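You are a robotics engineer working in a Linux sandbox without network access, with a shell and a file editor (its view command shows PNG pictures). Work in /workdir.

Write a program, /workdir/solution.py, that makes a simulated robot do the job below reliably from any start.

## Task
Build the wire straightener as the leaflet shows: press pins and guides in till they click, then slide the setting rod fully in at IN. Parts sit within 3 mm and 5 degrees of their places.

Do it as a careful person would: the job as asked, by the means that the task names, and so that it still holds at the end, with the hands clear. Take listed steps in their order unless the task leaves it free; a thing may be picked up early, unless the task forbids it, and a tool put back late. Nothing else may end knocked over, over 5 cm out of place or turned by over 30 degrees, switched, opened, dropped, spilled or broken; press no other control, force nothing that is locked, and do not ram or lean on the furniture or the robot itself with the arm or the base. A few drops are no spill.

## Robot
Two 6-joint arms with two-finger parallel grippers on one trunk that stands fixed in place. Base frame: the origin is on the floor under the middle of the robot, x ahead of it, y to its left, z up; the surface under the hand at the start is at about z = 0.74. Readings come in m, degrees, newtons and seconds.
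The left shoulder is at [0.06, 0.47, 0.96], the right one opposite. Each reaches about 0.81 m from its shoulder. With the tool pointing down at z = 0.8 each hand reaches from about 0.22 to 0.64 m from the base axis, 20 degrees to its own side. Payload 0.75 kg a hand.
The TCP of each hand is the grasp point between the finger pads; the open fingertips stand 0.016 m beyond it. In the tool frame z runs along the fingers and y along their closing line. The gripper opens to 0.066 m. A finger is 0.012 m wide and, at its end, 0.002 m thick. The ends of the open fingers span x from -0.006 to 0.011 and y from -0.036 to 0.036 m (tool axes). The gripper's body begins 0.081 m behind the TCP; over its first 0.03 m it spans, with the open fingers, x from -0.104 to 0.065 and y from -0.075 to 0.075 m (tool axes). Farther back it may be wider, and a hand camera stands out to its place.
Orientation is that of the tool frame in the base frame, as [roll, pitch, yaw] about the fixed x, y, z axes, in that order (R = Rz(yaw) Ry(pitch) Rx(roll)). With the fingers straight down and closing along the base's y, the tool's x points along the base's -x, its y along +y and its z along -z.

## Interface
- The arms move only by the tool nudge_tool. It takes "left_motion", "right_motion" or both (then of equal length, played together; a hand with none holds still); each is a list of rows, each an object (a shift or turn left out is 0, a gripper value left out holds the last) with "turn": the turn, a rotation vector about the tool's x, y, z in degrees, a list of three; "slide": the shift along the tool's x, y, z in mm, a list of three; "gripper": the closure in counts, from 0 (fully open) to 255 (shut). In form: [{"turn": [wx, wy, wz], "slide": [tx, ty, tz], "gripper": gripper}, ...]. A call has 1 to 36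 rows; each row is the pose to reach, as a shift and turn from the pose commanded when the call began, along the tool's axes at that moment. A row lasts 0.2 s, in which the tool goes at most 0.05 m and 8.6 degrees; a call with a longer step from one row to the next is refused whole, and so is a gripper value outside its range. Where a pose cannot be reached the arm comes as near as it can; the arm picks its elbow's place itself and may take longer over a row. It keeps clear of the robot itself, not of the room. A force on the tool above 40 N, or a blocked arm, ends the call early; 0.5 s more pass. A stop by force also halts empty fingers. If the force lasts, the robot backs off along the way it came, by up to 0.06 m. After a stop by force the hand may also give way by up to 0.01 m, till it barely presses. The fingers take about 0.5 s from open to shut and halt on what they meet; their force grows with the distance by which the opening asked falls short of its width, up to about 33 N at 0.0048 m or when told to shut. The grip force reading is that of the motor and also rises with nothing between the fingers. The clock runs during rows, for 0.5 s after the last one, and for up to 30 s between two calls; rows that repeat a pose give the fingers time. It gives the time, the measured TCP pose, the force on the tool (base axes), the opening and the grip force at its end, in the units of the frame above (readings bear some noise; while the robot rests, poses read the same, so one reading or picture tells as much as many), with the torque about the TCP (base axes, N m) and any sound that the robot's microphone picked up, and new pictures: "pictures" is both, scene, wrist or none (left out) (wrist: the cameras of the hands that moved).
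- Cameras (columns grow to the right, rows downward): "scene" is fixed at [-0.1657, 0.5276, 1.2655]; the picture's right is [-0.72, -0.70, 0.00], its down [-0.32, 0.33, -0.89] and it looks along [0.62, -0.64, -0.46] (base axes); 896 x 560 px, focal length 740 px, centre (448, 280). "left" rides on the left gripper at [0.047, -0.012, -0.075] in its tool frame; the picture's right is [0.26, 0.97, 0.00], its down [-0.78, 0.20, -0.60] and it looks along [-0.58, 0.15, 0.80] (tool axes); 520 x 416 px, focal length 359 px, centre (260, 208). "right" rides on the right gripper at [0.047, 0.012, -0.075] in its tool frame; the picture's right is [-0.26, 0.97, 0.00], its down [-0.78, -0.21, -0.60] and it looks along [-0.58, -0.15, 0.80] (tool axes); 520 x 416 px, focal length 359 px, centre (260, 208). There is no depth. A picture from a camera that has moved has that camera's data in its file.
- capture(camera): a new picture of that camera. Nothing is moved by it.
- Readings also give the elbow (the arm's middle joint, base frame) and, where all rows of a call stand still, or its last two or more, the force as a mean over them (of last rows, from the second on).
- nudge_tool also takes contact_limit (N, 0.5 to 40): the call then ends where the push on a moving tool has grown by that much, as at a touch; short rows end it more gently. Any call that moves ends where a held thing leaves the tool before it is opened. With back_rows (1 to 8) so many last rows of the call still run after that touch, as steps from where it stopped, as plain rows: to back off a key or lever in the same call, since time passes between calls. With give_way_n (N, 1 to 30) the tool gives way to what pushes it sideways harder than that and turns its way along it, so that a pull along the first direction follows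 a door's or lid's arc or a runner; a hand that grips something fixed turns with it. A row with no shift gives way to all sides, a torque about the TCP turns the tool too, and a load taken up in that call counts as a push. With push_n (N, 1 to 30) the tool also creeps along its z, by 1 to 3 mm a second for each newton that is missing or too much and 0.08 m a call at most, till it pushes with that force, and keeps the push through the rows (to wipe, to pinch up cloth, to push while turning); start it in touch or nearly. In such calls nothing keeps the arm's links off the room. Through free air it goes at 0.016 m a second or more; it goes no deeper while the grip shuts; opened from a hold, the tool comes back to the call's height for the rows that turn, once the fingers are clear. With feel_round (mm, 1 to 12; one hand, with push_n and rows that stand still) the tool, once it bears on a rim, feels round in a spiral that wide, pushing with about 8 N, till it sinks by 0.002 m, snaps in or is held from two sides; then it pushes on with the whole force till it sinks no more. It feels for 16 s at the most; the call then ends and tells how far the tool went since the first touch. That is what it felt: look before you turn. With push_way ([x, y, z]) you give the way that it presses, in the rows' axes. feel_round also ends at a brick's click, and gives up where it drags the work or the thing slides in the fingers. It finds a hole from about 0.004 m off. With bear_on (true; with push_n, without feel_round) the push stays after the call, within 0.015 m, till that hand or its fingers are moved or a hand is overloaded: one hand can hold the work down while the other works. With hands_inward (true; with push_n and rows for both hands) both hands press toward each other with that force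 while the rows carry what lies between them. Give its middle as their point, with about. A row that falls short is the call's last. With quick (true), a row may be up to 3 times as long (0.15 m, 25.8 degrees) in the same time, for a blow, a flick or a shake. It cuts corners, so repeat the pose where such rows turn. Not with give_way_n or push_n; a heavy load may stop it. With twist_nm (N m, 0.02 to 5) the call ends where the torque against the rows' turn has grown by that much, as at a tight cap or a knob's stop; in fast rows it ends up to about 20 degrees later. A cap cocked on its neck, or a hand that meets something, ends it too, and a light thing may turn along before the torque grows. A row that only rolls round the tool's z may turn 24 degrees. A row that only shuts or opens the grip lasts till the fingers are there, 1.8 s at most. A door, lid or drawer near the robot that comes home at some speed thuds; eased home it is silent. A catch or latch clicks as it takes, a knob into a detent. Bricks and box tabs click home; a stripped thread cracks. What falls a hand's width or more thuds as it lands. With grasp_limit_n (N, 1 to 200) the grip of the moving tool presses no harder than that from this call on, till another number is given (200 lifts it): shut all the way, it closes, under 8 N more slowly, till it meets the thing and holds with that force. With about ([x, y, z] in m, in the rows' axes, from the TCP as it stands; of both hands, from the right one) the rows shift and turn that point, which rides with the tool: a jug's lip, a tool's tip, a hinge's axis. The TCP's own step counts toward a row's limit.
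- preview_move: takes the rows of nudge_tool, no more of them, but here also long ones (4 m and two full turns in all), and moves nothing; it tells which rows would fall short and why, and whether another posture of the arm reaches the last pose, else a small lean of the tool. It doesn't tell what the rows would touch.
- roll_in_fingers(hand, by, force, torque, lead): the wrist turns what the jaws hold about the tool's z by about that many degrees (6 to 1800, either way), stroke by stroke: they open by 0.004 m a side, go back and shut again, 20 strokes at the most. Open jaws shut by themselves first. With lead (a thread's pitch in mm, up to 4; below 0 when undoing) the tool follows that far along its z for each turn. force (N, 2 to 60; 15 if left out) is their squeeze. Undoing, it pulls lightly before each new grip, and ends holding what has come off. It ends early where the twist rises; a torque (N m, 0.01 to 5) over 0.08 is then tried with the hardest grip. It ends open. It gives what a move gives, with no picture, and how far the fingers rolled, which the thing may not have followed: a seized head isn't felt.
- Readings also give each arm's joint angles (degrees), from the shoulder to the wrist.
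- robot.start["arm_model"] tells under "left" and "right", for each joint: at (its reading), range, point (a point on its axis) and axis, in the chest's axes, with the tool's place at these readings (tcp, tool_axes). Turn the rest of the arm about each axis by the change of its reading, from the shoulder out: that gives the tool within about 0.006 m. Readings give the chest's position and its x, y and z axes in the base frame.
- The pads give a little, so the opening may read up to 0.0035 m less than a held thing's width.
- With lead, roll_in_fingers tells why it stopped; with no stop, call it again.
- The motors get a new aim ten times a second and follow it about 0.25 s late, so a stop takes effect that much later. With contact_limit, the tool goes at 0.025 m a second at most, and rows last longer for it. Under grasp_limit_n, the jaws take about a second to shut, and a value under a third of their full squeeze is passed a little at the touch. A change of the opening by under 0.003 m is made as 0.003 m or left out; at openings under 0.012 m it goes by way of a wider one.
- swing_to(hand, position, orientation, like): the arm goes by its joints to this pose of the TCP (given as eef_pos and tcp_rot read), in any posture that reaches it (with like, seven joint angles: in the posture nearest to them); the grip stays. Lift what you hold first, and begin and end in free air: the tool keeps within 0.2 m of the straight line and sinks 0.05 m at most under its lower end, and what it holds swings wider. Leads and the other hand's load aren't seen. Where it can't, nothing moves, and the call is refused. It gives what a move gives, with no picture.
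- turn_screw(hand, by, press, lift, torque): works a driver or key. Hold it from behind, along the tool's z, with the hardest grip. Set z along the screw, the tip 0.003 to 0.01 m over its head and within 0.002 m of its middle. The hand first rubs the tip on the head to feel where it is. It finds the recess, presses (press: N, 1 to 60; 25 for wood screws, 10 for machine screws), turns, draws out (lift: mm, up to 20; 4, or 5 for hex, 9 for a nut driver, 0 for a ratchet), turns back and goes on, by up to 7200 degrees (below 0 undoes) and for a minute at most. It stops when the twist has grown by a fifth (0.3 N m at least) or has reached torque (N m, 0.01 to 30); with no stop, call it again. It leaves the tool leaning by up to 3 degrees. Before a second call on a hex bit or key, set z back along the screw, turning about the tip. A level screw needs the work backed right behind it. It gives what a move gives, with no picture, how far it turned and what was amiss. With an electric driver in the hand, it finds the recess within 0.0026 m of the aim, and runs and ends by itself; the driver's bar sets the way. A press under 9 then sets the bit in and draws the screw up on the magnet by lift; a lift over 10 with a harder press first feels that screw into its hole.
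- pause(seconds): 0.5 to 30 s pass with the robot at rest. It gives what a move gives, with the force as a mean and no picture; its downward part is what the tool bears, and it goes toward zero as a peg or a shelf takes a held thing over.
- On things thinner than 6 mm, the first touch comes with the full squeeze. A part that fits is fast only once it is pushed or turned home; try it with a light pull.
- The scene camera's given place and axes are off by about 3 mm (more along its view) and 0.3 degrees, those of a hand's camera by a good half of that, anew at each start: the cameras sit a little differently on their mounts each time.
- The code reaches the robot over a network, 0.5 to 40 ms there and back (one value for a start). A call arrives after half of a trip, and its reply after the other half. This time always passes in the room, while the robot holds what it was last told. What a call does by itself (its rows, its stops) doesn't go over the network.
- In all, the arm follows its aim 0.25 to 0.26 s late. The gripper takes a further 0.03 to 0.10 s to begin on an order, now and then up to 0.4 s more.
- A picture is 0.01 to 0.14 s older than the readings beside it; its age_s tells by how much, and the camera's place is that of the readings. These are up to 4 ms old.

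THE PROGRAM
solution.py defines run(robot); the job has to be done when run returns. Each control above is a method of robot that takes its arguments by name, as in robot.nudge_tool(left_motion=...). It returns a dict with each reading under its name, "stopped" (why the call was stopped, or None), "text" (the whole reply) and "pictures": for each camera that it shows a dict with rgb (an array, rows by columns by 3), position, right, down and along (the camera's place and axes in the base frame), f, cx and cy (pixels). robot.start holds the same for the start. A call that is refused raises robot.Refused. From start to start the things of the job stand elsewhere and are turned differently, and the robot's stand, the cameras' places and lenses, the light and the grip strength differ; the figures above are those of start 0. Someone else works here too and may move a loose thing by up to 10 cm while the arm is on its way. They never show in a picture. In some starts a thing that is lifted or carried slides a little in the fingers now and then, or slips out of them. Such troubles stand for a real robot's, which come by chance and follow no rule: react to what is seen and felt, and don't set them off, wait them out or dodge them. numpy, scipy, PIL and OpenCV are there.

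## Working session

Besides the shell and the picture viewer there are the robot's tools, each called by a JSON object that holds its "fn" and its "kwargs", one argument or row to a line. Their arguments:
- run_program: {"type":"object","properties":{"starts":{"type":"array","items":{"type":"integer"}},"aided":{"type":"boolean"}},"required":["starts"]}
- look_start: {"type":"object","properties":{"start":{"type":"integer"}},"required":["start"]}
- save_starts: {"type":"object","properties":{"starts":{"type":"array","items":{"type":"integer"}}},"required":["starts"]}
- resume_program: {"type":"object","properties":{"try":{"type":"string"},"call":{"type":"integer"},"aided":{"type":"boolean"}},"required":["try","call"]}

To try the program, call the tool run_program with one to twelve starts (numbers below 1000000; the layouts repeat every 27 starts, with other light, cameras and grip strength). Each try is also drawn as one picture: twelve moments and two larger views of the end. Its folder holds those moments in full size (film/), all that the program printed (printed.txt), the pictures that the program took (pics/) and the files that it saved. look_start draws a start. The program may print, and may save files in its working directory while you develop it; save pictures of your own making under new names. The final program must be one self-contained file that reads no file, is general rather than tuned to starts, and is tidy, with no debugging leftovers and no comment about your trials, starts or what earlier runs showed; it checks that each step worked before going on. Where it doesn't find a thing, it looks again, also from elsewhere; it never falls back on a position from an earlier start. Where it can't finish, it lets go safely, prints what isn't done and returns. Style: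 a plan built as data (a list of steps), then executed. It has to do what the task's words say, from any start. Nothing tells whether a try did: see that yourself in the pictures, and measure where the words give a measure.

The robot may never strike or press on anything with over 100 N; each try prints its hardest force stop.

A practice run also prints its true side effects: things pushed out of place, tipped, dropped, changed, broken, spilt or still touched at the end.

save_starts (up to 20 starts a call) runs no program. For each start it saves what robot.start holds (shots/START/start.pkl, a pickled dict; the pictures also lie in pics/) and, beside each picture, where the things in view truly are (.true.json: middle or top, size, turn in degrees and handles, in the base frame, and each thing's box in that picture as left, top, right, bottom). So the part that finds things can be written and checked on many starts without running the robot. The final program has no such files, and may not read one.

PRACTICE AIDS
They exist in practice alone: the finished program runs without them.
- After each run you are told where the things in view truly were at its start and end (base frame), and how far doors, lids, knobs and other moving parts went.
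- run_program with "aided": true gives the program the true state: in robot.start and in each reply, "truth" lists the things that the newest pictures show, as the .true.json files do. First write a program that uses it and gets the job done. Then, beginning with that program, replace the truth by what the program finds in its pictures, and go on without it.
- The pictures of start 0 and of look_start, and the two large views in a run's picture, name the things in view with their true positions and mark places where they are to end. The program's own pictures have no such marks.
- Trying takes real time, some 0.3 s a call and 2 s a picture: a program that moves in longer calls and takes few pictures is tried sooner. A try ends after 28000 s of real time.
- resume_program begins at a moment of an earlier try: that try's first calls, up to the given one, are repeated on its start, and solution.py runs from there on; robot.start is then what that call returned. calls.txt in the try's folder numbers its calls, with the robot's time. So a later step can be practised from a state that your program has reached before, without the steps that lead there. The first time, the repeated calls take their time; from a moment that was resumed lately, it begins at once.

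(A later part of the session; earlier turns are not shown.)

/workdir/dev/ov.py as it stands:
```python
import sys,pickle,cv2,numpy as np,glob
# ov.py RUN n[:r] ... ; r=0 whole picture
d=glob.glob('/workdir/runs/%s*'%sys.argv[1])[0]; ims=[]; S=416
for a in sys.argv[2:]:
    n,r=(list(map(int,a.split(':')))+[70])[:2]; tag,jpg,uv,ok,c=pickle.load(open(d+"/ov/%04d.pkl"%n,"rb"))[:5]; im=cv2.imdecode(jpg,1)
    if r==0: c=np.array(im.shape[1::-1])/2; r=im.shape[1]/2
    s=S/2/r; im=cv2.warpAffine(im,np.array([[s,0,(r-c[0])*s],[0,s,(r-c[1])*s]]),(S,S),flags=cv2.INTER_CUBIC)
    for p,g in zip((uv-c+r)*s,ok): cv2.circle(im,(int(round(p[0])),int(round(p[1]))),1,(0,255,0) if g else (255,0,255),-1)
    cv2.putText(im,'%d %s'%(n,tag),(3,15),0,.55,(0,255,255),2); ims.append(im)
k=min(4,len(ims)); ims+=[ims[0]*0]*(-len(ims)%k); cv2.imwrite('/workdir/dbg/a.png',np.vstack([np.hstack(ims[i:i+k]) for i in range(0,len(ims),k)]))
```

```bash
cd /workdir; cat > dev/lg.sh <<'EOF'
#!/bin/bash
# lg.sh RUN [pattern]
grep -E "${2:-MOVE|SUNK|CHECK|SETBACK|STOPPED|heard|Error|REVIEW|HAUL|hauled|END|weeded|ROD}" /workdir/runs/$1/log.txt | sed -E 's/; the commanded pose is now the measured one//; s/\[ +/[/g; s/  +/ /g' | cut -c1-150
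EOF
dev/lg.sh 017_start2 | head -120
```

```text
MOVE bush right [282. 32. 750.] final worth 19.8 tilt 5 t 70
 SUNK [-0.1 0.3 -3.8] of 4.0 0
 CHECK bush [1. 0.1 0.6] 0.65 0.64 72
MOVE bush right [404. -129.2 749.8] final worth 19.3 tilt 14 t 126
 SUNK [-0.1 -0.6 -3.8] of 4.0 0
 CHECK bush [0.1 0.2 0.4] 0.61 0.62 68
MOVE bush left [339. 231.7 749.7] final worth 18.6 tilt 25 t 160
 SUNK [0.5 -0.4 -3.3] of 4.0 0
 CHECK bush [-1.6 0.1 0.2] 0.72 0.73 54
MOVE bush left [282. 234.8 749.8] final worth 18.7 tilt 25 t 196
 SUNK [0.6 -0.3 -2.9] of 4.0 0
 CHECK bush [-2.8 0.2 0.2] 0.78 0.79 45
MOVE bush left [608.8 47.8 750.1] final worth 16.3 tilt 41 t 242
 SUNK [-0.1 0.4 -3.7] of 4.0 0
 CHECK bush [-0.1 0.2 0.1] 0.65 0.68 64
MOVE roller left [274.1 183.4 754.5] final worth 14.6 tilt 22 t 275
 SUNK [0.6 -2.1 -1.4] of 14.0 0
 SUNK [1.6 -1. -1.5] of 14.0 0
 SUNK [2.5 -1.2 -1.9] of 14.0 0
 SUNK [0.9 -1.4 -1.9] of 14.0 0
 SUNK [1.3 -1.9 -4.2] of 14.0 0
 CHECK roller [-1.2 6.6 16.1] 0.23 0.33 59
SETBACK Missing [507.6 -99.6 768.3]
 CHECK roller [6.9 9.6 6.9] 0.23 0.37 242
 CHECK bush [-0.1 0.4 0.4] 0.70 0.71 169
 CHECK bush [0.1 0.2 0.1] 0.67 0.67 106
 CHECK bush [0.1 0.5 1.2] 0.74 0.76 108
 CHECK bush [-0.1 0. 0.3] 0.75 0.75 174
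 CHECK bush [4.9 0.5 1.6] 0.21 0.22 208
REVIEW missing [0, 1, 0, 1, 0] bed [491. -55.2 762. ] -89.92
 CHECK roller [0.1 11.2 11.7] 0.27 0.39 186
 CHECK bush [-0.1 0.3 0.5] 0.80 0.79 155
 CHECK bush [-0.1 0.4 1.4] 0.85 0.88 113
 CHECK bush [-1.5 0.2 0.3] 0.94 0.95 80
 CHECK bush [0.1 0.4 0.7] 0.80 0.82 160
REVIEW missing [0, 1, 0, 1, 0] bed [491.1 -55.3 762. ] -89.94
SETBACK Missing [491.1 -55.3 762. ]
 CHECK bush [3.4 7.3 14.7] 0.14 0.36 177
 CHECK bush [-0.8 1.8 6.7] 0.78 0.83 134
 CHECK bush [-0.8 0.8 1.9] 0.72 0.74 162
 CHECK bush [0.2 0.5 0.9] 0.77 0.78 162
 CHECK bush [-0.3 0.2 0.3] 0.84 0.88 148
REVIEW missing [0, 1, 0, 1, 0] bed [491. -55.6 762. ] -89.98
 CHECK bush [2.5 9.7 8.4] 0.13 0.48 102
 CHECK bush [-1.3 1.8 6.9] 0.85 0.88 134
 CHECK bush [-0.8 1.8 6.3] 0.75 0.81 146
 CHECK bush [0.4 0.4 0.4] 0.81 0.82 148
 CHECK bush [-0.4 0.4 0.7] 0.86 0.89 148
 weeded bush [501.1 -97.3 770.5] 0.37 172
REVIEW missing [0, 1, 0, 1, 0] bed [491. -55.5 762. ] -90.04
 CHECK bush [2.1 2.1 2.8] 0.66 0.73 70
 CHECK bush [-0.6 1.5 5.3] 0.68 0.70 70
 SUNK [1.4 0. 0.2] of 7.4 0
 CHECK bush [0.1 1.4 5.1] 0.73 0.73 69
 CHECK bush [0.5 1.5 5.3] 0.70 0.67 69
 SUNK [1.1 0.5 -0.9] of 8.5 0
 CHECK bush [0.7 1.4 5.3] 0.67 0.61 69
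 CHECK bush [0.9 1.5 5.1] 0.69 0.72 70
 SUNK [1. -0.5 -1.4] of 8.9 0
 CHECK bush [0.3 1.4 5.3] 0.69 0.69 69
 CHECK bush [0.4 1.3 5.3] 0.69 0.70 69
 SUNK [0.6 0.1 -0.7] of 8.4 0
 CHECK bush [0.3 1.4 4.7] 0.71 0.70 69
SETBACK Missing [491.2 -55.4 762. ]
 CHECK bush [-9.3 5.5 6.5] 0.19 0.41 131
 CHECK bush [-0.9 0.5 1. ] 0.70 0.73 148
 CHECK bush [-0.2 0.6 1.4] 0.74 0.78 162
 CHECK bush [-0.4 0.1 0.7] 0.85 0.87 148
REVIEW missing [0, 1, 0, 1, 0] bed [491.1 -55.1 762. ] -90.07
 CHECK bush [-9. 5.6 6.6] 0.19 0.48 105
 CHECK bush [-1.3 0.4 0.9] 0.76 0.78 134
 CHECK bush [0.1 0.3 1.3] 0.77 0.80 148
 CHECK bush [-0.3 0.3 0.8] 0.86 0.88 148
 weeded bush [505.4 -100. 759. ] 0.32 126
REVIEW missing [0, 1, 0, 0, 0] bed [491.2 -55.2 762. ] -90.08
SETBACK Missing [491.2 -55.2 762. ]
 CHECK bush [-0. 0. 0.] 0.00 0.00 0
 CHECK bush [-1. 0.7 1.7] 0.71 0.74 162
 CHECK bush [0.1 0.7 1.6] 0.77 0.79 162
 CHECK bush [-0.1 0.2 0.7] 0.83 0.87 148
REVIEW missing [0, 1, 0, 0, 0] bed [490.9 -55.4 762. ] -90.04
 CHECK bush [-0. 0. 0.] 0.00 0.00 0
 CHECK bush [-2.2 0.2 0.2] 0.91 0.92 101
 CHECK bush [-2. 0.2 0.4] 0.94 0.93 120
 CHECK bush [-2.6 0.1 0.1] 0.93 0.95 120
REVIEW missing [0, 1, 0, 0, 0] bed [491. -55.3 762. ] -90.08
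SETBACK Missing [491. -55.3 762. ]
 CHECK bush [-0. 0. 0.] 0.00 0.00 0
 CHECK bush [-1. 0.7 1.6] 0.71 0.73 162
 CHECK bush [0.3 0.3 0.1] 0.75 0.78 162
 CHECK bush [-0.3 0.3 0.9] 0.84 0.87 148
REVIEW missing [0, 1, 0, 0, 0] bed [491. -55.5 762. ] -89.99
 CHECK bush [-0. 0. 0.] 0.00 0.00 0
 CHECK bush [-2.4 0.2 0.3] 0.91 0.92 103
 CHECK bush [-1.4 0.1 0.2] 0.93 0.93 120
 CHECK bush [-2.6 0.1 0.1] 0.94 0.94 120
REVIEW missing [0, 1, 0, 0, 0] bed [490.8 -55.2 762. ] -90.03
SETBACK Missing [490.8 -55.2 762. ]
 CHECK bush [-0. 0. 0.] 0.00 0.00 0
 CHECK bush [-0.9 0.8 1.9] 0.73 0.74 162
 CHECK bush [0.2 0.1 1.2] 0.75 0.79 162
 CHECK bush [-0.2 0.2 1. ] 0.83 0.87 148
REVIEW missing [0, 1, 0, 0, 0] bed [491.1 -55.4 762. ] -90.02
 CHECK bush [-0. 0.1 0. ] 0.00 0.00 0
 CHECK bush [-1.3 0.7 1.9] 0.74 0.78 148
 CHECK bush [0.1 0.1 0.8] 0.80 0.80 148
 CHECK bush [-0.6 0.3 0.6] 0.84 0.85 134
REVIEW missing [0, 1, 0, 0, 0] bed [491.2 -55.4 762. ] -90.05
SETBACK Missing [491.2 -55.4 762. ]
 CHECK bush [-0. 0.2 0. ] 0.00 0.00 0
 CHECK bush [-1.3 0.7 1.7] 0.72 0.75 162
 CHECK bush [-0.1 0.2 2.1] 0.76 0.79 162
 CHECK bush [-0.4 0.1 1. ] 0.83 0.86 148
REVIEW missing [0, 1, 0, 0, 0] bed [491. -55.4 762. ] -89.97
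 CHECK bush [-0. 0.4 0. ] 0.00 0.00 0
 CHECK bush [-1.7 0.6 1. ] 0.72 0.73 144
 CHECK bush [-0.8 0.5 1.3] 0.76 0.78 148
 CHECK bush [-1.4 0.2 0.1] 0.77 0.78 132
REVIEW missing [0, 1, 0, 0, 0] bed [491.1 -55.4 762. ] -90.03
SETBACK Missing [491.1 -55.4 762. ]
```

View /workdir/runs/017_start2/film.png

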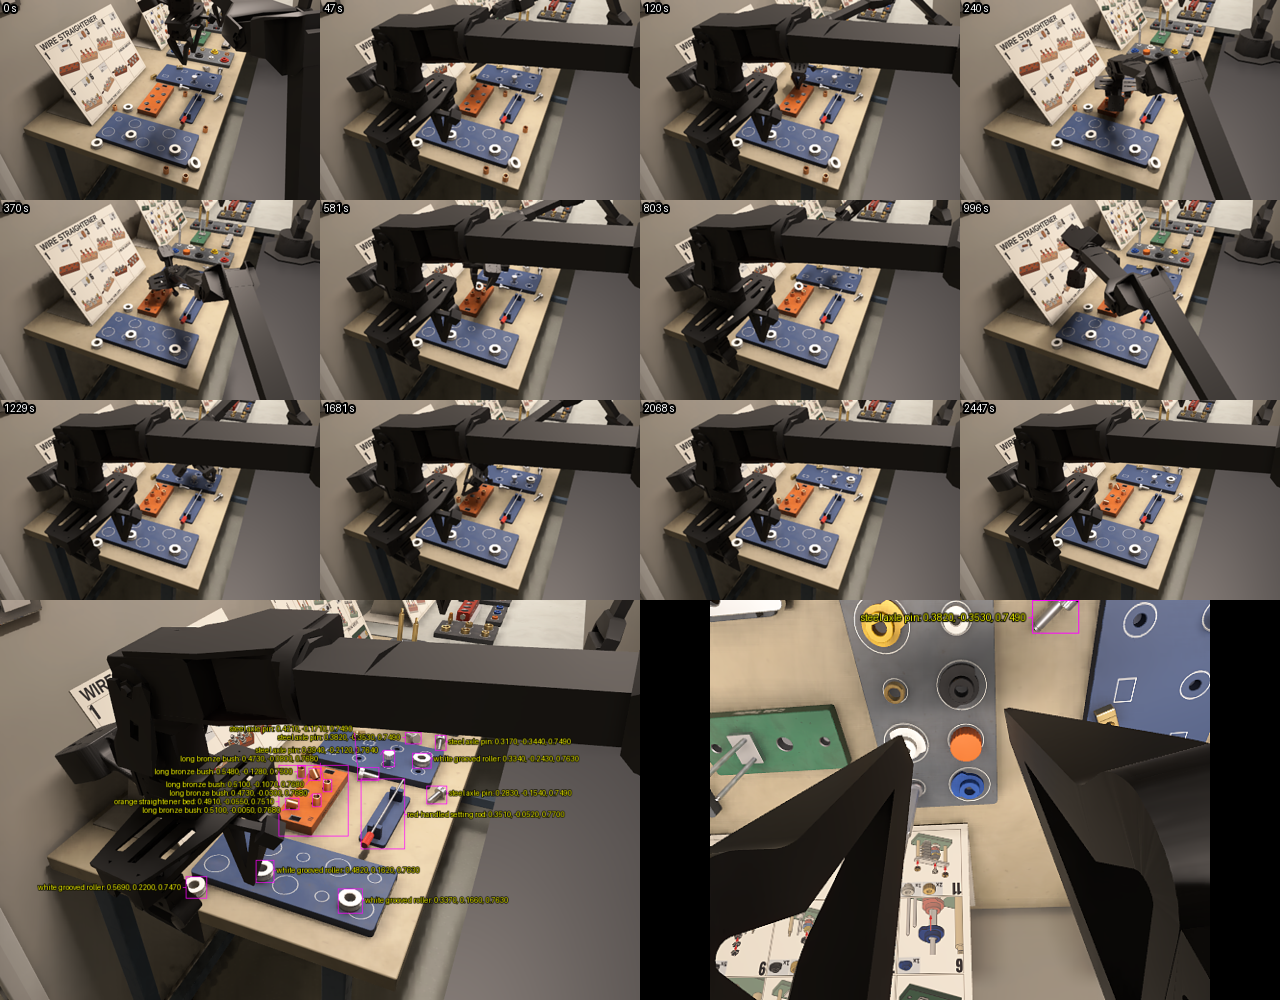

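```bash
cd /workdir; awk '/MOVE roller/{f=1} f{print} /SETBACK/{if(f) exit}' runs/017_start2/log.txt | grep -v "track\|settle" | sed -E 's/\[ +/[/g; s/  +/ /g' | cut -c1-110 | head -90
```

```text
MOVE roller left [274.1 183.4 754.5] final worth 14.6 tilt 22 t 275
 refit roller [0.3 -0.2 -0.6] 0.73 75
 #41 c161
 gripped 33.0 of 34.0 from 54.0 [0.5 -0.9 -0.5]
 gauge [-0.1 -0.7 1.7 1.8 6.3 -2.5] 0.66 0.80 45
 #42 c167
 gauge [-1.8 0.9 2.3 -0.2 -4.2 0.1] 0.72 0.85 47
 #43 c168
 bed [-0.1 -0. -0.8 0.1 -0.2 0.2] 0.78 201
 #44 c168
 gauge [-0.1 0. 0.1 0. -0. -0. ] 0.83 0.80 48
 #45 c169
 bed [0. -0.2 -0.8 0. -0.2 -0. ] 0.77 198
 #46 c169
 aim [1.1 0.4] 1.3 0.5
 aim [-0.4 0.7] 0.1 0.4
 aim [-0.1 0.7] 0.5 0.2
 aim [-0. -0.4] 1.1 0.6
 aim [-0.7 -1.9] -2.6 0.4
 aim [-1. -0.3] -6.1 0.8
 aim [0.6 0. ] 0.5 0.5
 aim [1.7 2.1] 0.5 0.3
 aim [1. 0.6] 1.0 0.2
 aim [-1.1 -1.1] 1.0 0.3
 sink 6.1 lag -0.64 [-3.4, 6.8, 3.9]
 sink 4.3 lag -0.55 [-3.2, 7.4, 4.1]
 sink 4.7 lag -0.40 [0.9, -1.3, 2.7]
 sink 1.8 lag -0.20 [-1.2, 2.5, 2.0]
 sink 1.4 lag -0.06 [-2.7, 5.0, 8.3]
 sink 1.4 lag 0.14 [-2.9, 5.7, 7.6]
 sink 1.4 lag 0.31 [-3.9, 7.7, 9.3]
 LANDED roller [-0.8 -1.2 -1.2] tilt 52
 bear 2 [0.5 -1.8 -1.2] [-5.9, 8.7, 9.7]
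 bear 5 [0.5 -1.9 -1.3] [-4.3, 8.3, 11.5]
 bear 8 [0.6 -2.1 -1.4] [-2.2, 2.9, 12.9]
 SUNK [0.6 -2.1 -1.4] of 14.0 0
 gauge [-0.2 0. 0.2 -0.2 -0.1 0.3] 0.81 0.75 48
 #47 c191
 bed [0.3 0.1 -0.7 0.1 -0.3 -0.1] 0.76 200
 #48 c191
 aim [0.3 -1.3] 0.6 0.7
 aim [0.3 0.8] -1.8 0.4
 aim [-0.6 -0.9] -0.6 0.5
 aim [1.2 0.1] 0.4 0.5
 aim [-0.7 0.5] -2.7 0.5
 aim [-1.9 -0.1] -4.4 0.7
 aim [0.5 -0.5] -3.1 1.0
 aim [1.1 0.1] -2.8 0.8
 aim [0.7 0.9] -5.1 0.8
 aim [0.8 0.5] -4.7 0.7
 sink 7.9 lag -0.55 [-0.2, 0.1, 1.4]
 sink 7.3 lag -0.32 [-0.7, 0.5, 2.2]
 sink 4.2 lag -0.32 [0.3, -1.2, 0.8]
 sink 1.0 lag -0.29 [-3.5, 7.6, 5.2]
 sink 1.0 lag -0.16 [-4.4, 7.7, 7.4]
 sink 1.1 lag 0.13 [-2.5, 6.4, 7.3]
 sink 1.1 lag 0.24 [-1.6, 1.0, 6.3]
 LANDED roller [0.6 -0.2 -1.5] tilt 52
 bear 2 [1.2 -1.3 -1.4] [-1.1, 2.0, 8.1]
 bear 5 [1.2 -1.1 -1.6] [-2.1, 4.7, 11.3]
 bear 8 [1.6 -1. -1.5] [-4.3, 7.7, 15.4]
 SUNK [1.6 -1. -1.5] of 14.0 0
 gauge [0.5 0.5 -0.7 -0.3 0.1 0.4] 0.79 0.72 48
 #49 c213
 bed [-0.3 0.2 -0.8 0.1 -0.3 -0.1] 0.75 200
 #50 c213
 aim [0.7 -3.8] -0.7 0.7
 aim [2.2 0.4] -1.7 0.6
 aim [0.6 0.9] -2.7 1.0
 aim [-1.1 0.3] -3.9 1.0
 aim [-1.3 -0.6] -1.3 0.5
 aim [-0.1 0.5] -2.0 0.5
 sink 2.8 lag -0.32 [0.6, 1.0, 3.1]
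 sink 1.1 lag -0.12 [0.4, -0.7, 3.2]
 sink 1.1 lag 0.06 [-2.6, 4.9, 6.7]
 sink 1.0 lag 0.20 [-3.9, 6.3, 9.6]
 LANDED roller [0.5 -0.7 -1.6] tilt 52
 bear 2 [1.8 -0.9 -1.4] [0.4, 1.6, 6.6]
 bear 5 [2.4 -1.2 -1.8] [0.0, 2.8, 10.4]
 bear 8 [2.5 -1.2 -1.9] [-2.2, 4.6, 14.0]
 SUNK [2.5 -1.2 -1.9] of 14.0 0
 gauge [-0.4 -0.3 0.5 -0.1 -0.3 0.1] 0.85 0.67 48
 #51 c227
 bed [0.2 -0.2 -0.6 0. -0.3 -0.1] 0.74 199
 #52 c227
 aim [-2.2 -0.6] 1.4 0.4
 aim [-0.8 0.2] 2.4 0.3
 aim [0.9 1.2] 0.8 0.5
 aim [0.3 0.5] -4.9 0.6
 aim [-0.1 0.2] -7.0 0.7
```

```bash
cd /workdir; for r in 13 6 4; do echo == $r; dev/lg.sh 017_start$r "MOVE|SUNK|SETBACK|STOPPED|heard|Error" | awk '/SETBACK/{n++} {print} n>=3{exit}' | tr '\n' '|' | sed 's/|MOVE/\nMOVE/g; s/ SUNK//g; s/worth //g; s/ of /\//g' | cut -c1-330; echo; done
```

```text
== 13
MOVE bush right [280.1 -75.8 750.2] final 19.3 tilt 15 t 63| [-0.5 0.1 -3.5]/4.0 0
MOVE bush left [267.7 294.3 750.1] final 18.4 tilt 29 t 121| [-0.2 0.5 -3.5]/4.0 0
MOVE bush left [262.7 113.1 750. ] final 19.2 tilt 15 t 160| [-0.2 -0.7 -3.7]/4.0 0
MOVE bush left [448.7 213.2 765.6] final 18.3 tilt 29 t 195| [-0.5 0.8 -4. ]/4.0 0
MOVE bush right [480.7 -22.8 765.7] [519.5 -149.9 766. ] 10.0 tilt 16 t 239
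MOVE bush right [519.8 -151.3 766.5] final 19.3 tilt 15 t 268| [0.5 -0.2 -4.7]/4.0 0
MOVE bush left [372.9 89.3 749.8] final 19.1 tilt 15 t 301| [0.4 -0.2 -3.2]/4.0 0
MOVE roller left [562.2 272.5 756.4] final 15.3 tilt 50 t 345| [0.1 0. -14.1]/14.0 0
MOVE roller right [268. 33. 747.1] final 13.9 tilt 24 t 392| [0.1 -0.2 -15.5]/14.0 0
MOVE roller left [550.9 167.4 763.1] final 14.6 tilt 20 t 428| [-0.7 0.8 -15.9]/14.0 0
MOVE roller left [316.7 275. 747.2] final 11.7 tilt 30 t 464| [-0.3 0.3 -15.7]/14.0 0
MOVE roller left [615.7 243.5 747. ] final 13.8 tilt 20 t 499| [-0.8 0.5 -15.9]/14.0 0
MOVE pin right [391.3 -157. 763.7] final 19.4 tilt 15 t 526| [0.4 0.9 -21.5]/21.0 0| [heard: snap]| [-0.5 0.2 -9.6]/18.0 1
MOVE pin right [328.9 -157. 763.9] final 18.8 tilt 25 t 586| [0.8 1.1 -20.9]/21.0 0| [heard: snap]| [-0.2 -0.1 -10.5]/17.7 1
MOVE pin right [453.4 -156.9 763.7] final 17.8 tilt 35 t 651| [1. 1.2 -20.8]/21.0 0
MOVE pin left [498.6 55.1 778.1] final 15.9 tilt 20 t 693|SETBACK Missing [498.6 55.1 778.1]|SETBACK Setback no grip takes a roller to its seat
MOVE roller left [475.9 30.1 770.4] [419.5 150.1 763.5] 10.6 tilt 15 t 790
MOVE bush right [474.3 30. 771.8] final 12.7 tilt 22 t 826|SETBACK Setback the bed is not where it was|

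== 6
MOVE bush left [414.4 327.6 749.8] final 19.2 tilt 15 t 60| [1. -0.3 -3.8]/4.0 0
MOVE bush left [351.4 328.4 749.9] final 18.5 tilt 25 t 120| [-0.1 -0.6 -3.6]/4.0 0
MOVE bush left [483.1 103.2 750. ] final 16.7 tilt 35 t 161| [-0.1 0.1 -4.3]/4.0 0
MOVE bush left [430.3 140.3 750.3] final 19.3 tilt 15 t 196| [0.5 -0.2 -5. ]/4.0 0
MOVE bush left [544.7 328.3 747.4] final 13.8 tilt 60 t 236| [-0.2 -0.2 -4.5]/4.0 0
MOVE roller left [505.2 179.1 763.6] final 13.3 tilt 36 t 269| [-0.2 -0.2 -15.2]/14.0 0
MOVE roller left [562.3 241.9 763.6] final 15.2 tilt 14 t 302| [-0. 0.4 -14.5]/14.0 0
MOVE roller left [636. 204. 763.4] final 14.4 tilt 30 t 347| [-0.2 0.1 -14.1]/14.0 0
MOVE roller left [635.9 323.7 747.4] final 13.7 tilt 26 t 382| [0.2 0.5 -15.2]/14.0 0
MOVE roller left [632. 118.2 747.5] final 12.8 tilt 35 t 422| [-0.7 -0.5 -13.6]/14.0 0
MOVE pin left [338.8 -141.3 748.1] final 16.4 tilt 34 t 464| [STOPPED stopped in row 5 (left hand): the held thing left the tool]|SETBACK Setback stopped in row 5 (left hand): the held thing left the tool
MOVE pin left [332.1 -104.4 748.6] final 16.3 tilt 29 t 507| [-0.8 -0.2 -22. ]/21.0 0| [heard: snap]| [-0.1 -0.4 -9. ]/16.1 1
MOVE pin left [479.7 -35.4 748.1] final 16.0 tilt 35 t 570| [2. 20.9 -25.7]/21.0 0
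MOVE pin right [473.5 -201.3 763.8] final 16.0 tilt 45 t 615| [2.8 1. -2.1]/21.0 0| [1.2 1.3 -1.9]/21.0 0| [2.1 0.9 -2.4]/21.0 0| [1.4 0.9 -2.3]/21.0 0| [1.8 1.3 -1.6]/21.0 0| [1.8 0.9 -1.7]/21.0 0|SETBACK Setback the pin does not go in|SETBACK Missing [557.5 49.7 780.8]|

== 4
MOVE bush right [381.1 110.5 765.9] final 18.1 tilt 35 t 62| [-0.3 0.4 -3.6]/4.0 0
MOVE bush right [584.8 -224.4 766. ] final 19.0 tilt 25 t 120| [-0.2 -0.6 -3.7]/4.0 0
MOVE bush right [473.9 17.6 749.6] final 18.7 tilt 25 t 151| [-0.1 0. -3.7]/4.0 0
MOVE bush left [534.2 114.4 765.9] [483.4 -9.6 750. ] 22.2 tilt 25 t 179
MOVE bush right [483.6 -9.6 749. ] final 19.1 tilt 20 t 207| [-0. 0.2 -3.7]/4.0 0
MOVE bush left [643. 227.3 749.5] final 15.4 tilt 44 t 239| [0.4 -0.2 -3.9]/4.0 0
MOVE roller right [341.4 57.4 755.9] final 16.5 tilt 11 t 271| [0.5 -0.4 -14. ]/14.0 0
MOVE roller right [530.1 46.6 746.6] final 10.0 tilt 41 t 321| [3.1 1.2 -0. ]/14.0 0| [-0.4 -0.4 -15.3]/14.0 0
MOVE roller left [520.6 205.4 756.6] final 13.9 tilt 21 t 375| [0.5 -0.1 -15.1]/14.0 0
MOVE roller left [591.1 193.4 763.1] [483.4 0.4 747.5] 16.8 tilt 25 t 408
MOVE roller left [586.1 67.4 762.7] [453.4 -49.6 747.5] 16.8 tilt 35 t 437
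MOVE roller right [452.9 -49.5 746.8] final 14.7 tilt 9 t 463| [0.6 -0.3 -15.7]/14.0 0
MOVE roller left [482.8 0.1 746.7] [463.4 -39.6 747.5] 17.0 tilt 31 t 494
MOVE roller right [462.4 -38.2 746.9] final 14.7 tilt 9 t 524| [-0.6 1.1 -15.1]/14.0 0
MOVE pin right [444.7 -216.3 763.7] final 18.1 tilt 35 t 573| [1.7 1.3 -20.3]/21.0 0| [heard: snap]| [0.9 1. -10.9]/18.5 1|SETBACK Missing [584.4 -48.4 765.6]
MOVE pin right [506.5 -216.3 763.9] final 18.7 tilt 20 t 649| [1.7 1.1 -20.6]/21.0 0| [heard: snap]| [0.2 -0.7 -9.9]/17.7 1
MOVE pin right [436.3 -346. 748.1] final 16.7 tilt 35 t 711| [1.5 -1.1 -24.1]/21.0 0|SETBACK Missing [539.7 -66.2 779.2]
MOVE roller right [500.7 -89.2 768. ] [573.4 -209.6 763.5] 10.5 tilt 13 t 760
MOVE bush right [501.1 -89.7 766.8] final 15.7 tilt 4 t 798|SETBACK Missing [501.1 -89.7 766.8]|
```

```bash
cd /workdir; python dev/ov.py 017_start2 41:110 42:120 43:120 45:120 46:0 47:120 53:120 55:120
```

```text
(no output)
```

View /workdir/dbg/a.png

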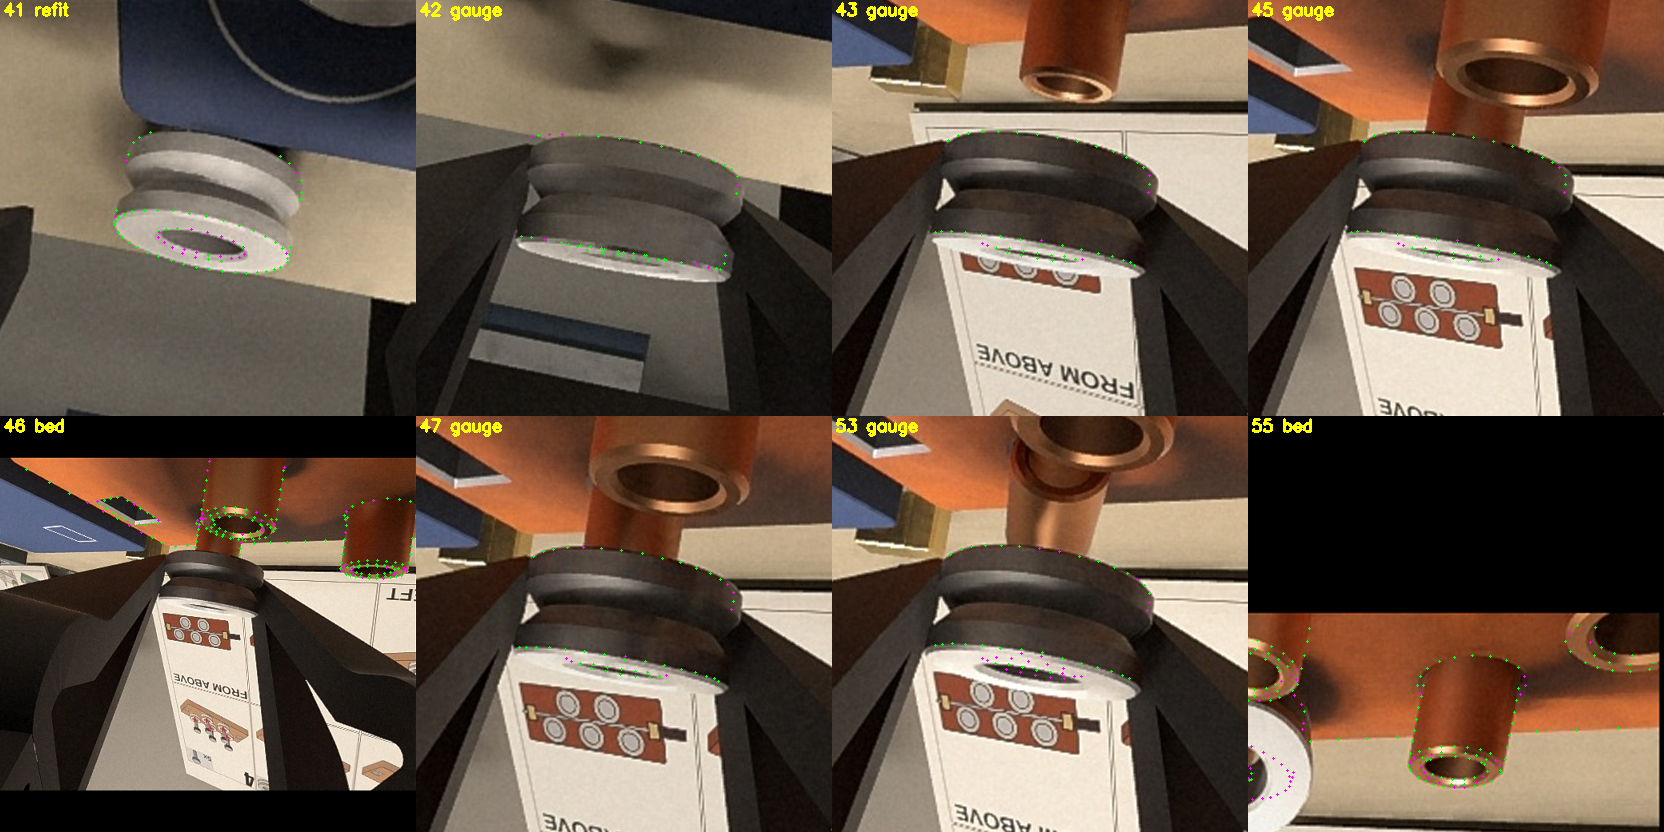

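```bash
cd /workdir; cat > dev/mv.sh <<'EOF'
#!/bin/bash
# mv.sh RUN n [exclude]: the log of the n-th move
awk -v n=$2 '/^MOVE|^HAUL/{k++} k==n{print}' /workdir/runs/$1/log.txt | grep -vE "${3:-track|settle}" | sed -E 's/\[ +/[/g; s/  +/ /g; s/\. /.0 /g' | awk '/^ #/{printf "%s",$1; next} /^ (aim|sink|bear|track|settle)/{ if($1==p){$1=""; printf " |%s",$0} else {p=$1; printf "\n%s",$0}; next} {p=""; printf "\n%s ",$0}' | cut -c1-${4:-420}; echo
EOF
chmod +x dev/mv.sh; dev/mv.sh 017_start13 4; dev/mv.sh 017_start13 15; dev/mv.sh 017_start13 16 | head -20; dev/mv.sh 017_start6 13;  dev/mv.sh 017_start6 14 | head -20
```

```text
MOVE bush left [448.7 213.2 765.6] final worth 18.3 tilt 29 t 195 
 refit bush [-0.2 0.3 -0.2] 0.76 81 #25
 gripped 14.8 of 16.0 from 36.0 [-0.0 0.1 0.5] 
 gauge [-0.2 0.3 -0.3 0.0 0.1 -0.0 ] 0.86 0.86 64 #26
 gauge [0.0 0.1 0.2 0.0 0.3 -0.0 ] 0.81 0.80 63 #27
 bed [-0.6 1.1 -0.4 -0.2 -0.1 0.3] 0.76 166 #28
 gauge [0.0 0.0 -0.0 0.0 -0.0 -0.] 0.82 0.82 63 #29
 bed [0.4 -0.3 -0.0 -0.1 -0.1 0.0 ] 0.69 140 #30
 aim [1.4 -1.0 ] 0.6 0.6 | [0.3 0.8] -0.4 0.2 | [0.0 1.1] -0.7 0.2 | [0.3 -0.1] 0.4 0.1 | [0.7 0.0 ] -4.8 0.4 | [0.7 0.1] -5.2 0.5 | [-0.1 0.4] -5.6 0.6
 sink 8.5 lag -0.53 [1.5, -1.8, 1.3] | 5.4 lag -0.27 [2.8, -3.3, 1.4] | 5.2 lag -0.07 [2.0, -1.9, 1.0] | 1.6 lag -0.15 [-7.4, 8.3, 2.7] | 1.6 lag 0.07 [-6.2, 6.6, 4.4] | 1.1 lag 0.20 [-2.9, 4.7, 3.9] | -1.4 lag -0.01 [-0.6, 1.1, 2.2]
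 LANDED bush [-0.5 0.8 -4.0 ] tilt 30 
 SUNK [-0.5 0.8 -4.0 ] of 4.0 0 
 bed [-0.5 -0.5 -0.1 -0.0 -0.2 -0.3] 0.68 324 #31
 CHECK bush [-2.3 2.3 1.0 ] 0.66 0.72 64 #32
POINT c127 t239 ('bush', 3) done 3 


MOVE pin right [453.4 -156.9 763.7] final worth 17.8 tilt 35 t 651 
 refit pin [-0.8 -0.4 -0.5] 0.78 62 #117
 gripped 20.5 of 21.6 from 37.6 [-0.8 -0.3 -0.3] 
 gauge [0.4 -0.5 -0.6 -0.7 0.1 0.5] 0.74 0.66 65 #118
 gauge [-0.2 -0.1 0.7 -0.2 0.5 0.1] 0.80 0.81 66 #119
 bed [-0.3 -0.0 -0.0 -0.1 -0.1 -0.1] 0.78 73 #120
 gauge [0.0 -0.0 -0.1 -0.1 0.4 0.0 ] 0.77 0.77 67 #121
 bed [0.0 -0.3 0.2 -0.2 -0.2 -0.2] 0.67 101 #122
 aim [1.4 2.0 ] -5.5 0.7 | [-1.0 -0.] -4.6 0.4 | [-0.1 1.6] -3.2 0.3 | [0.8 -0.2] -2.6 0.3 | [0.7 -0.6] -1.7 0.4 | [0.6 -0.6] -2.0 0.4 | [0.2 0.1] -2.0 0.5
 sink 3.4 lag -0.68 [2.8, 3.3, 1.1] | 2.8 lag -0.56 [-2.4, -3.5, 0.9] | 2.6 lag -0.32 [2.0, 1.5, 2.9] | 0.9 lag -0.15 [-3.8, -5.8, 1.3] | -2.2 lag -0.21 [1.9, 1.8, 1.8]
 LANDED pin [-1.0 -1.2 -4.8] tilt 36 
 bear 2 [-0.5 -0.8 -10.6] [-1.0, -1.7, 4.0] | 2 [-0.1 -0.0 -14.2] [1.0, 2.2, 5.7] | 2 [-0.1 -0.4 -18.0 ] [-3.2, -3.2, 5.4] | 2 [0.4 0.2 -19.1] [-4.9, -5.6, 8.4] | 2 [0.4 0.2 -19.1] [-4.9, -5.4, 8.6] | 5 [1.3 1.4 -19.9] [-4.6, -6.0, 9.6] | 5 [1.3 1.4 -20.0 ] [-4.8, -6.7, 10.5] | 8 [1.0 1.2 -20.8] [-2.0, -3.5, 12.0]
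 SUNK [1.0 1.2 -20.8] of 21.0 0 
 bed [-0.2 0.7 0.2 -0.2 -0.4 -0.2] 0.61 204 #123
 CHECK pin [10.1 8.0 0.9] 0.25 0.73 56 #124
POINT c480 t693 ('pin', 10) done 12 


MOVE pin left [498.6 55.1 778.1] final worth 15.9 tilt 20 t 693 
 refit pin [4.2 4.3 -0.3] 0.39 54 #125
SETBACK Missing [498.6 55.1 778.1] 
 refind bed [-0.4 0.2 0.9 -0.1 0.2 0.6] 0.58 1727 
 bed [0.5 -0.4 -0.6 -0.2 -0.7 -0.4] 0.46 509 #126
 bed [0.6 -0.0 0.8 -0.1 0.6 -0.2] 0.53 554 #127
 bed [-0.0 0.1 -0.1 0.2 0.8 -0.4] 0.49 653 #128
 CHECK pin [4.5 2.0 2.0 ] 0.58 0.58 120 #129#130#131
 CHECK roller [0.9 4.3 2.7] 0.59 0.67 75 #132#133#134
 CHECK roller [-5.5 0.1 0.4] 0.53 0.53 128 #135#136#137
 CHECK bush [-0.2 0.8 0.3] 0.74 0.00 9 #138#139#140
REVIEW missing [0, 0, 0, 0, 0] bed [493.7 3.6 762.0 ] -84.72 
POINT c487 t710 ('roller', 6) done 11 
SETBACK Setback no grip takes a roller to its seat 
 refind bed [-0.9 -0.2 1.0 -0.0 -0.0 0.0 ] 0.48 1440 
 bed [-1.0 0.4 -1.2 0.0 -0.5 -1.4] 0.45 468 #141
 bed [-0.8 0.5 -2.6 0.3 1.4 -0.7] 0.43 480 #142
 bed [0.4 0.3 -1.3 0.1 1.0 0.3] 0.47 448 #143
 CHECK pin [25.8 3.1 3.6] 0.54 0.48 28 #144#145#146

MOVE pin left [479.7 -35.4 748.1] final worth 16.0 tilt 35 t 570 
 refit pin [0.1 -0.3 -0.0 ] 0.74 71 #109
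 gripped 20.5 of 21.6 from 37.6 [-0.4 -0.6 1.0 ] 
 gauge [-0.2 0.0 -0.6 -0.3 0.5 0.3] 0.74 0.49 67 #110
 gauge [-0.1 0.2 -0.6 0.2 -0.1 -0.2] 0.65 0.71 66 #111
 bed [-0.9 -0.3 -0.3 -0.0 0.0 0.3] 0.59 301 #112
 gauge [-0.4 0.0 1.0 0.1 -0.0 -0.1] 0.72 0.72 65 #113
 bed [-0.1 0.3 -0.4 0.2 -0.0 0.1] 0.57 312 #114
 aim [0.1 1.7] -9.0 0.8 | [-0.5 2.3] -8.8 1.0 | [-0.1 2.2] -8.7 1.3 | [0.0 2.1] -8.6 1.2 | [0.1 1.9] -8.5 0.8 | [-0.1 2.0 ] -8.7 1.3 | [-0.4 2.4] -8.4 1.3 | [-0.7 1.4] -6.7 0.9 | [-1.2 -2.1] -2.6 0.9 | [-3.7 -6.2] 2.3 1.1
 sink 0.8 lag -0.53 [-2.3, 1.3, 2.3] | 0.8 lag -0.34 [1.8, -1.7, 3.5] | 0.8 lag -0.06 [-6.1, 1.9, 4.7] | 0.7 lag 0.12 [-9.2, 3.9, 5.8] | 0.7 lag 0.29 [-2.5, 1.7, 6.9]
 LANDED pin [-0.1 0.5 -1.9] tilt 45 
 bear 2 [0.2 0.5 -2.1] [-7.1, 3.0, 9.5] | 5 [1.3 2.6 -2.9] [-6.7, 3.5, 16.0] | 5 [1.7 3.3 -3.3] [-1.8, 1.9, 13.3] | 8 [2.0 20.9 -25.7] [1.8, 0.9, 3.7]
 SUNK [2.0 20.9 -25.7] of 21.0 0 
 bed [0.7 -0.4 -0.8 0.3 -0.4 -0.2] 0.54 440 #115
 CHECK pin [0.7 0.2 1.4] 0.75 0.79 46 #116
POINT c385 t615 ('pin', 12) done 11 


MOVE pin right [473.5 -201.3 763.8] final worth 16.0 tilt 45 t 615 
 refit pin [-0.3 -0.5 -0.5] 0.76 64 #117
 gripped 20.5 of 21.6 from 41.6 [0.2 -0.2 -0.0 ] 
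 gauge [-1.1 0.1 1.7 0.5 -0.7 -0.5] 0.68 0.72 65 #118
 gauge [-0.3 -0.1 1.1 0.0 0.0 -0.0 ] 0.77 0.76 65 #119
 bed [1.5 -1.3 -0.4 -0.2 -0.0 -0.7] 0.61 86 #120
 gauge [0.1 0.1 -0.0 0.1 0.2 -0.1] 0.79 0.74 65 #121
 bed [0.8 -0.4 -0.2 -0.1 -0.0 -0.2] 0.61 158 #122
 aim [-2.0 2.2] -2.3 0.5 | [-0.2 -0.1] 1.6 0.3 | [-0.6 -0.4] 1.8 0.1 | [0.1 0.4] 1.8 0.3 | [0.3 0.9] -2.3 0.2 | [-1.0 -1.1] -7.4 0.6 | [-1.5 0.1] -7.1 0.9 | [0.7 0.5] -0.6 0.5 | [-0.5 0.6] -3.6 0.2 | [-0.7 0.7] -3.9 0.2
 sink 7.5 lag -0.58 [-3.5, -1.6, 0.6] | 6.9 lag -0.45 [-6.6, -6.5, 1.5] | 6.7 lag -0.23 [0.1, 1.1, 2.1] | 5.0 lag -0.14 [0.9, 0.6, 1.6] | 0.8 lag -0.29 [-9.2, -9.1, 3.0] | 0.8 lag -0.09 [-2.2, -1.6, 3.5] | 0.8 lag 0.11 [-2.6, -3.3, 5.8] | 0.9 lag 0.23 [-2.0, -2.2, 6.7]
 LANDED pin [1.1 -0.7 -1.7] tilt 44 
 bear 2 [1.9 0.2 -1.8] [-1.8, -1.2, 7.0] | 5 [2.7 0.9 -1.9] [2.9, 2.0, 10.3] | 8 [2.8 1.0 -2.1] [3.9, 3.0, 12.8]
 SUNK [2.8 1.0 -2.1] of 21.0 0 
 gauge [-0.3 -0.1 0.3 -0.3 1.3 0.3] 0.75 0.73 65 #123
 bed [-0.3 0.1 -0.2 -0.0 0.0 0.2] 0.65 199 #124
 aim [1.0 1.6] -1.1 1.9 | [-1.5 0.7] 1.9 0.5 | [-0.7 0.9] 1.6 0.1 | [1.1 0.6] -0.7 0.4 | [0.7 -0.7] -3.9 0.4 | [-2.0 1.6] -6.4 0.6 | [-3.4 2.6] -3.5 0.5 | [2.8 -0.3] -1.0 0.7 | [-0.8 1.6] -2.9 0.1 | [-2.1 2.0 ] -5.2 0.4
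 sink 6.9 lag -0.06 [-1.0, 1.2, 2.0] | 4.8 lag -0.07 [0.7, 1.1, 2.3] | 0.8 lag -0.13 [-4.2, -6.1, 2.6] | 0.7 lag 0.08 [-1.6, -0.6, 2.9] | 0.6 lag 0.25 [-3.7, -2.6, 5.4]
 LANDED pin [1.2 1.4 -2.0 ] tilt 46 
 bear 2 [1.1 1.4 -1.8] [-5.4, -4.2, 5.6] | 5 [1.1 1.3 -1.8] [-4.6, -4.1, 8.4] | 8 [1.2 1.3 -1.9] [0.3, 2.3, 13.6]
```

```bash
cd /workdir; python dev/ov.py 017_start13 31:0 32:70 123:0 124:110 125:110 126:130 132:70 133:70
```

```text
(no output)
```

View /workdir/dbg/a.png

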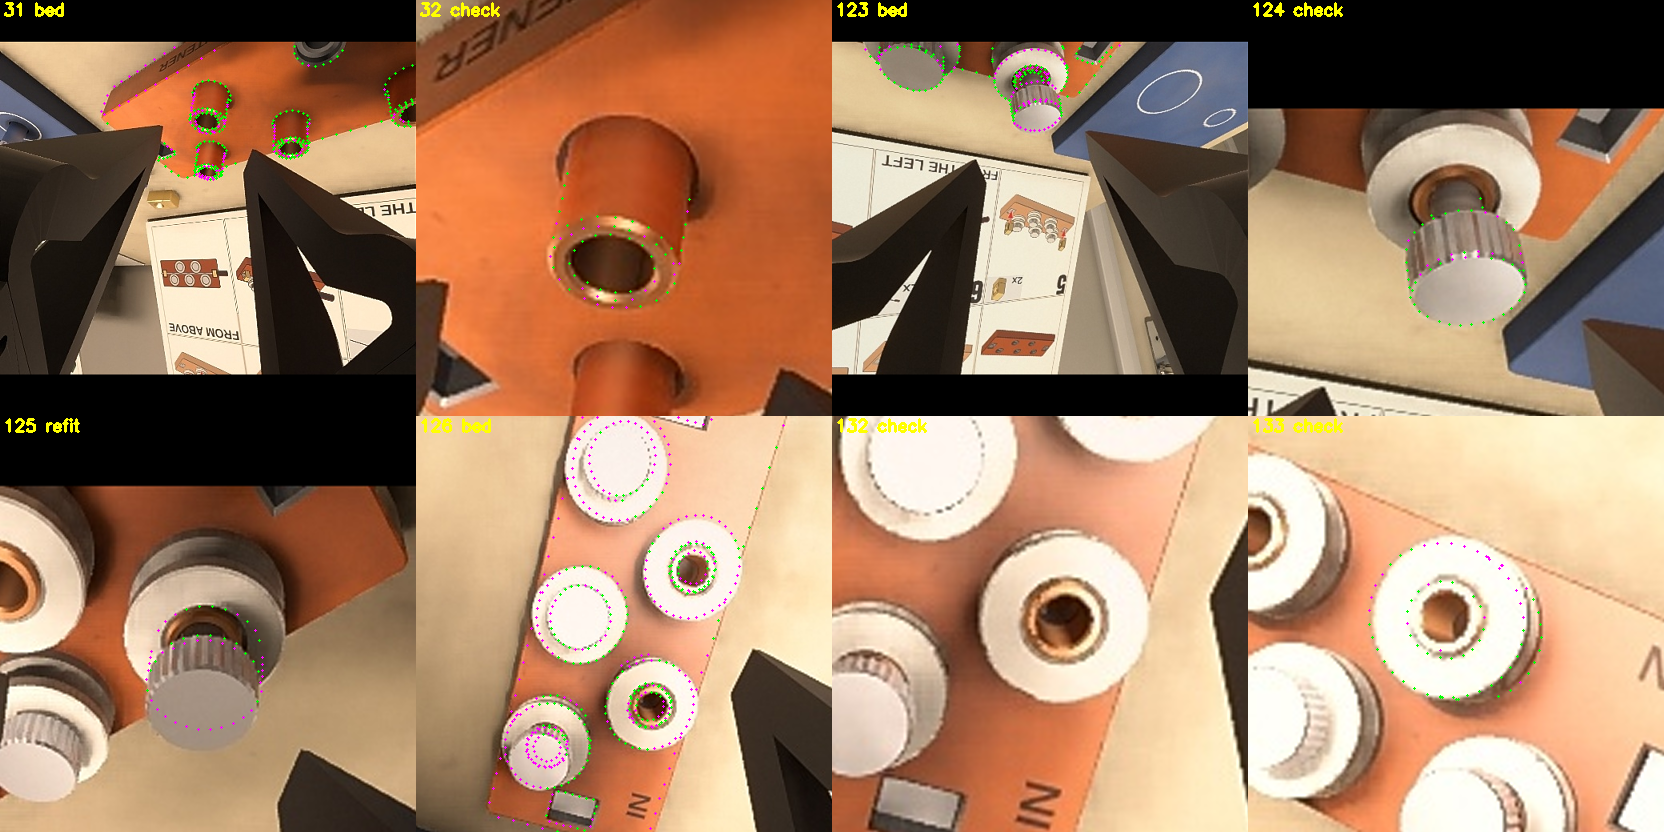

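```bash
cd /workdir; grep -E "POINT|MOVE|END" runs/017_start6/log.txt | sed -n 21,36p | cut -c1-110; grep END runs/017*/log.txt; dev/mv.sh 017_start6 12 "track|settle|aim|sink"; python dev/ov.py 017_start6 112:0 114:0 115:0 116:110 120:0 122:0 124:0 123:110
```

```text
MOVE roller left [632.  118.2 747.5] final worth 12.8 tilt 35 t 422
POINT c282 t464 ('pin', 10) done 10
MOVE pin left [ 338.8 -141.3  748.1] final worth 16.4 tilt 34 t 464
POINT c301 t507 ('pin', 10) done 10
MOVE pin left [ 332.1 -104.4  748.6] final worth 16.3 tilt 29 t 507
POINT c331 t551 ('pin', 10) done 10
POINT c348 t570 ('pin', 10) done 10
MOVE pin left [479.7 -35.4 748.1] final worth 16.0 tilt 35 t 570
POINT c385 t615 ('pin', 12) done 11
MOVE pin right [ 473.5 -201.3  763.8] final worth 16.0 tilt 45 t 615
POINT c536 t834 ('roller', 7) done 7
POINT c564 t906 ('roller', 7) done 7
POINT c592 t980 ('roller', 7) done 7
POINT c620 t1050 ('roller', 7) done 7
POINT c620 t1050 ('roller', 8) done 7
POINT c648 t1124 ('roller', 8) done 7
runs/017_start13/log.txt:END cpu 167 sim 2094 calls 1115
runs/017_start2/log.txt:END cpu 222 sim 2447 calls 1153
runs/017_start4/log.txt:END cpu 143 sim 1708 calls 879
runs/017_start6/log.txt:END cpu 194 sim 2283 calls 1073

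MOVE pin left [332.1 -104.4 748.6] final worth 16.3 tilt 29 t 507 
 refit pin [0.5 -0.3 -0.8] 0.79 63 #97
 gripped 20.8 of 21.6 from 37.6 [-0.7 -0.7 0.6] 
 gauge [-0.3 0.2 0.5 -0.0 -0.5 -0.0 ] 0.73 0.72 46 #98
 gauge [0.3 -0.2 -0.7 -0.1 -0.2 -0.1] 0.73 0.72 48 #99
 bed [0.0 -0.2 0.4 0.3 -0.1 0.0 ] 0.70 169 #100
 gauge [0.1 -0.0 -0.2 -0.1 -0.0 -0.1] 0.70 0.70 48 #101
 bed [0.6 0.0 0.1 0.4 -0.1 -0.2] 0.66 173 #102
 LANDED pin [-0.7 0.1 -3.6] tilt 51 
 bear 2 [-1.1 -0.0 -10.4] [-0.4, 3.3, 3.5] | 2 [-0.6 0.1 -13.2] [-3.5, 3.8, 7.2] | 2 [-0.8 -0.0 -18.3] [-0.3, 3.1, 5.0] | 2 [-0.5 -0.1 -19.7] [-6.7, 8.3, 10.7] | 2 [-0.5 -0.2 -19.8] [-6.3, 7.5, 10.2] | 5 [-0.8 -0.2 -22.0 ] [-1.5, 3.6, 11.0]
 SUNK [-0.8 -0.2 -22.0 ] of 21.0 0 
 bed [-0.3 -0.4 1.6 0.0 -0.5 0.2] 0.69 275 #103
 CHECK pin [7.8 0.3 0.4] 0.74 0.75 52 #104
POINT c331 t551 ('pin', 10) done 10 
 bed [-0.7 1.2 0.2 0.2 0.1 0.0 ] 0.71 435 #105
 CHECK pin [8.1 0.4 1.1] 0.79 0.80 44 #106
 LANDED pin [1.2 -1.3 -0.9] tilt 10 
 bear 4 [0.7 -0.8 -4.5] [7.7, -6.9, 10.5] | 4 [0.9 -1.0 -5.0 ] [4.4, -4.1, 10.7]
 [heard: snap] 
 bear 8 [-0.1 -0.4 -9.0 ] [-6.7, 5.8, 10.8]
 SUNK [-0.1 -0.4 -9.0 ] of 16.1 1 
 bed [-0.1 0.4 0.2 -0.2 0.1 -0.1] 0.71 432 #107
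 CHECK pin [-5.0 2.2 3.9] 0.69 0.83 28 #108
POINT c348 t570 ('pin', 10) done 10 
```

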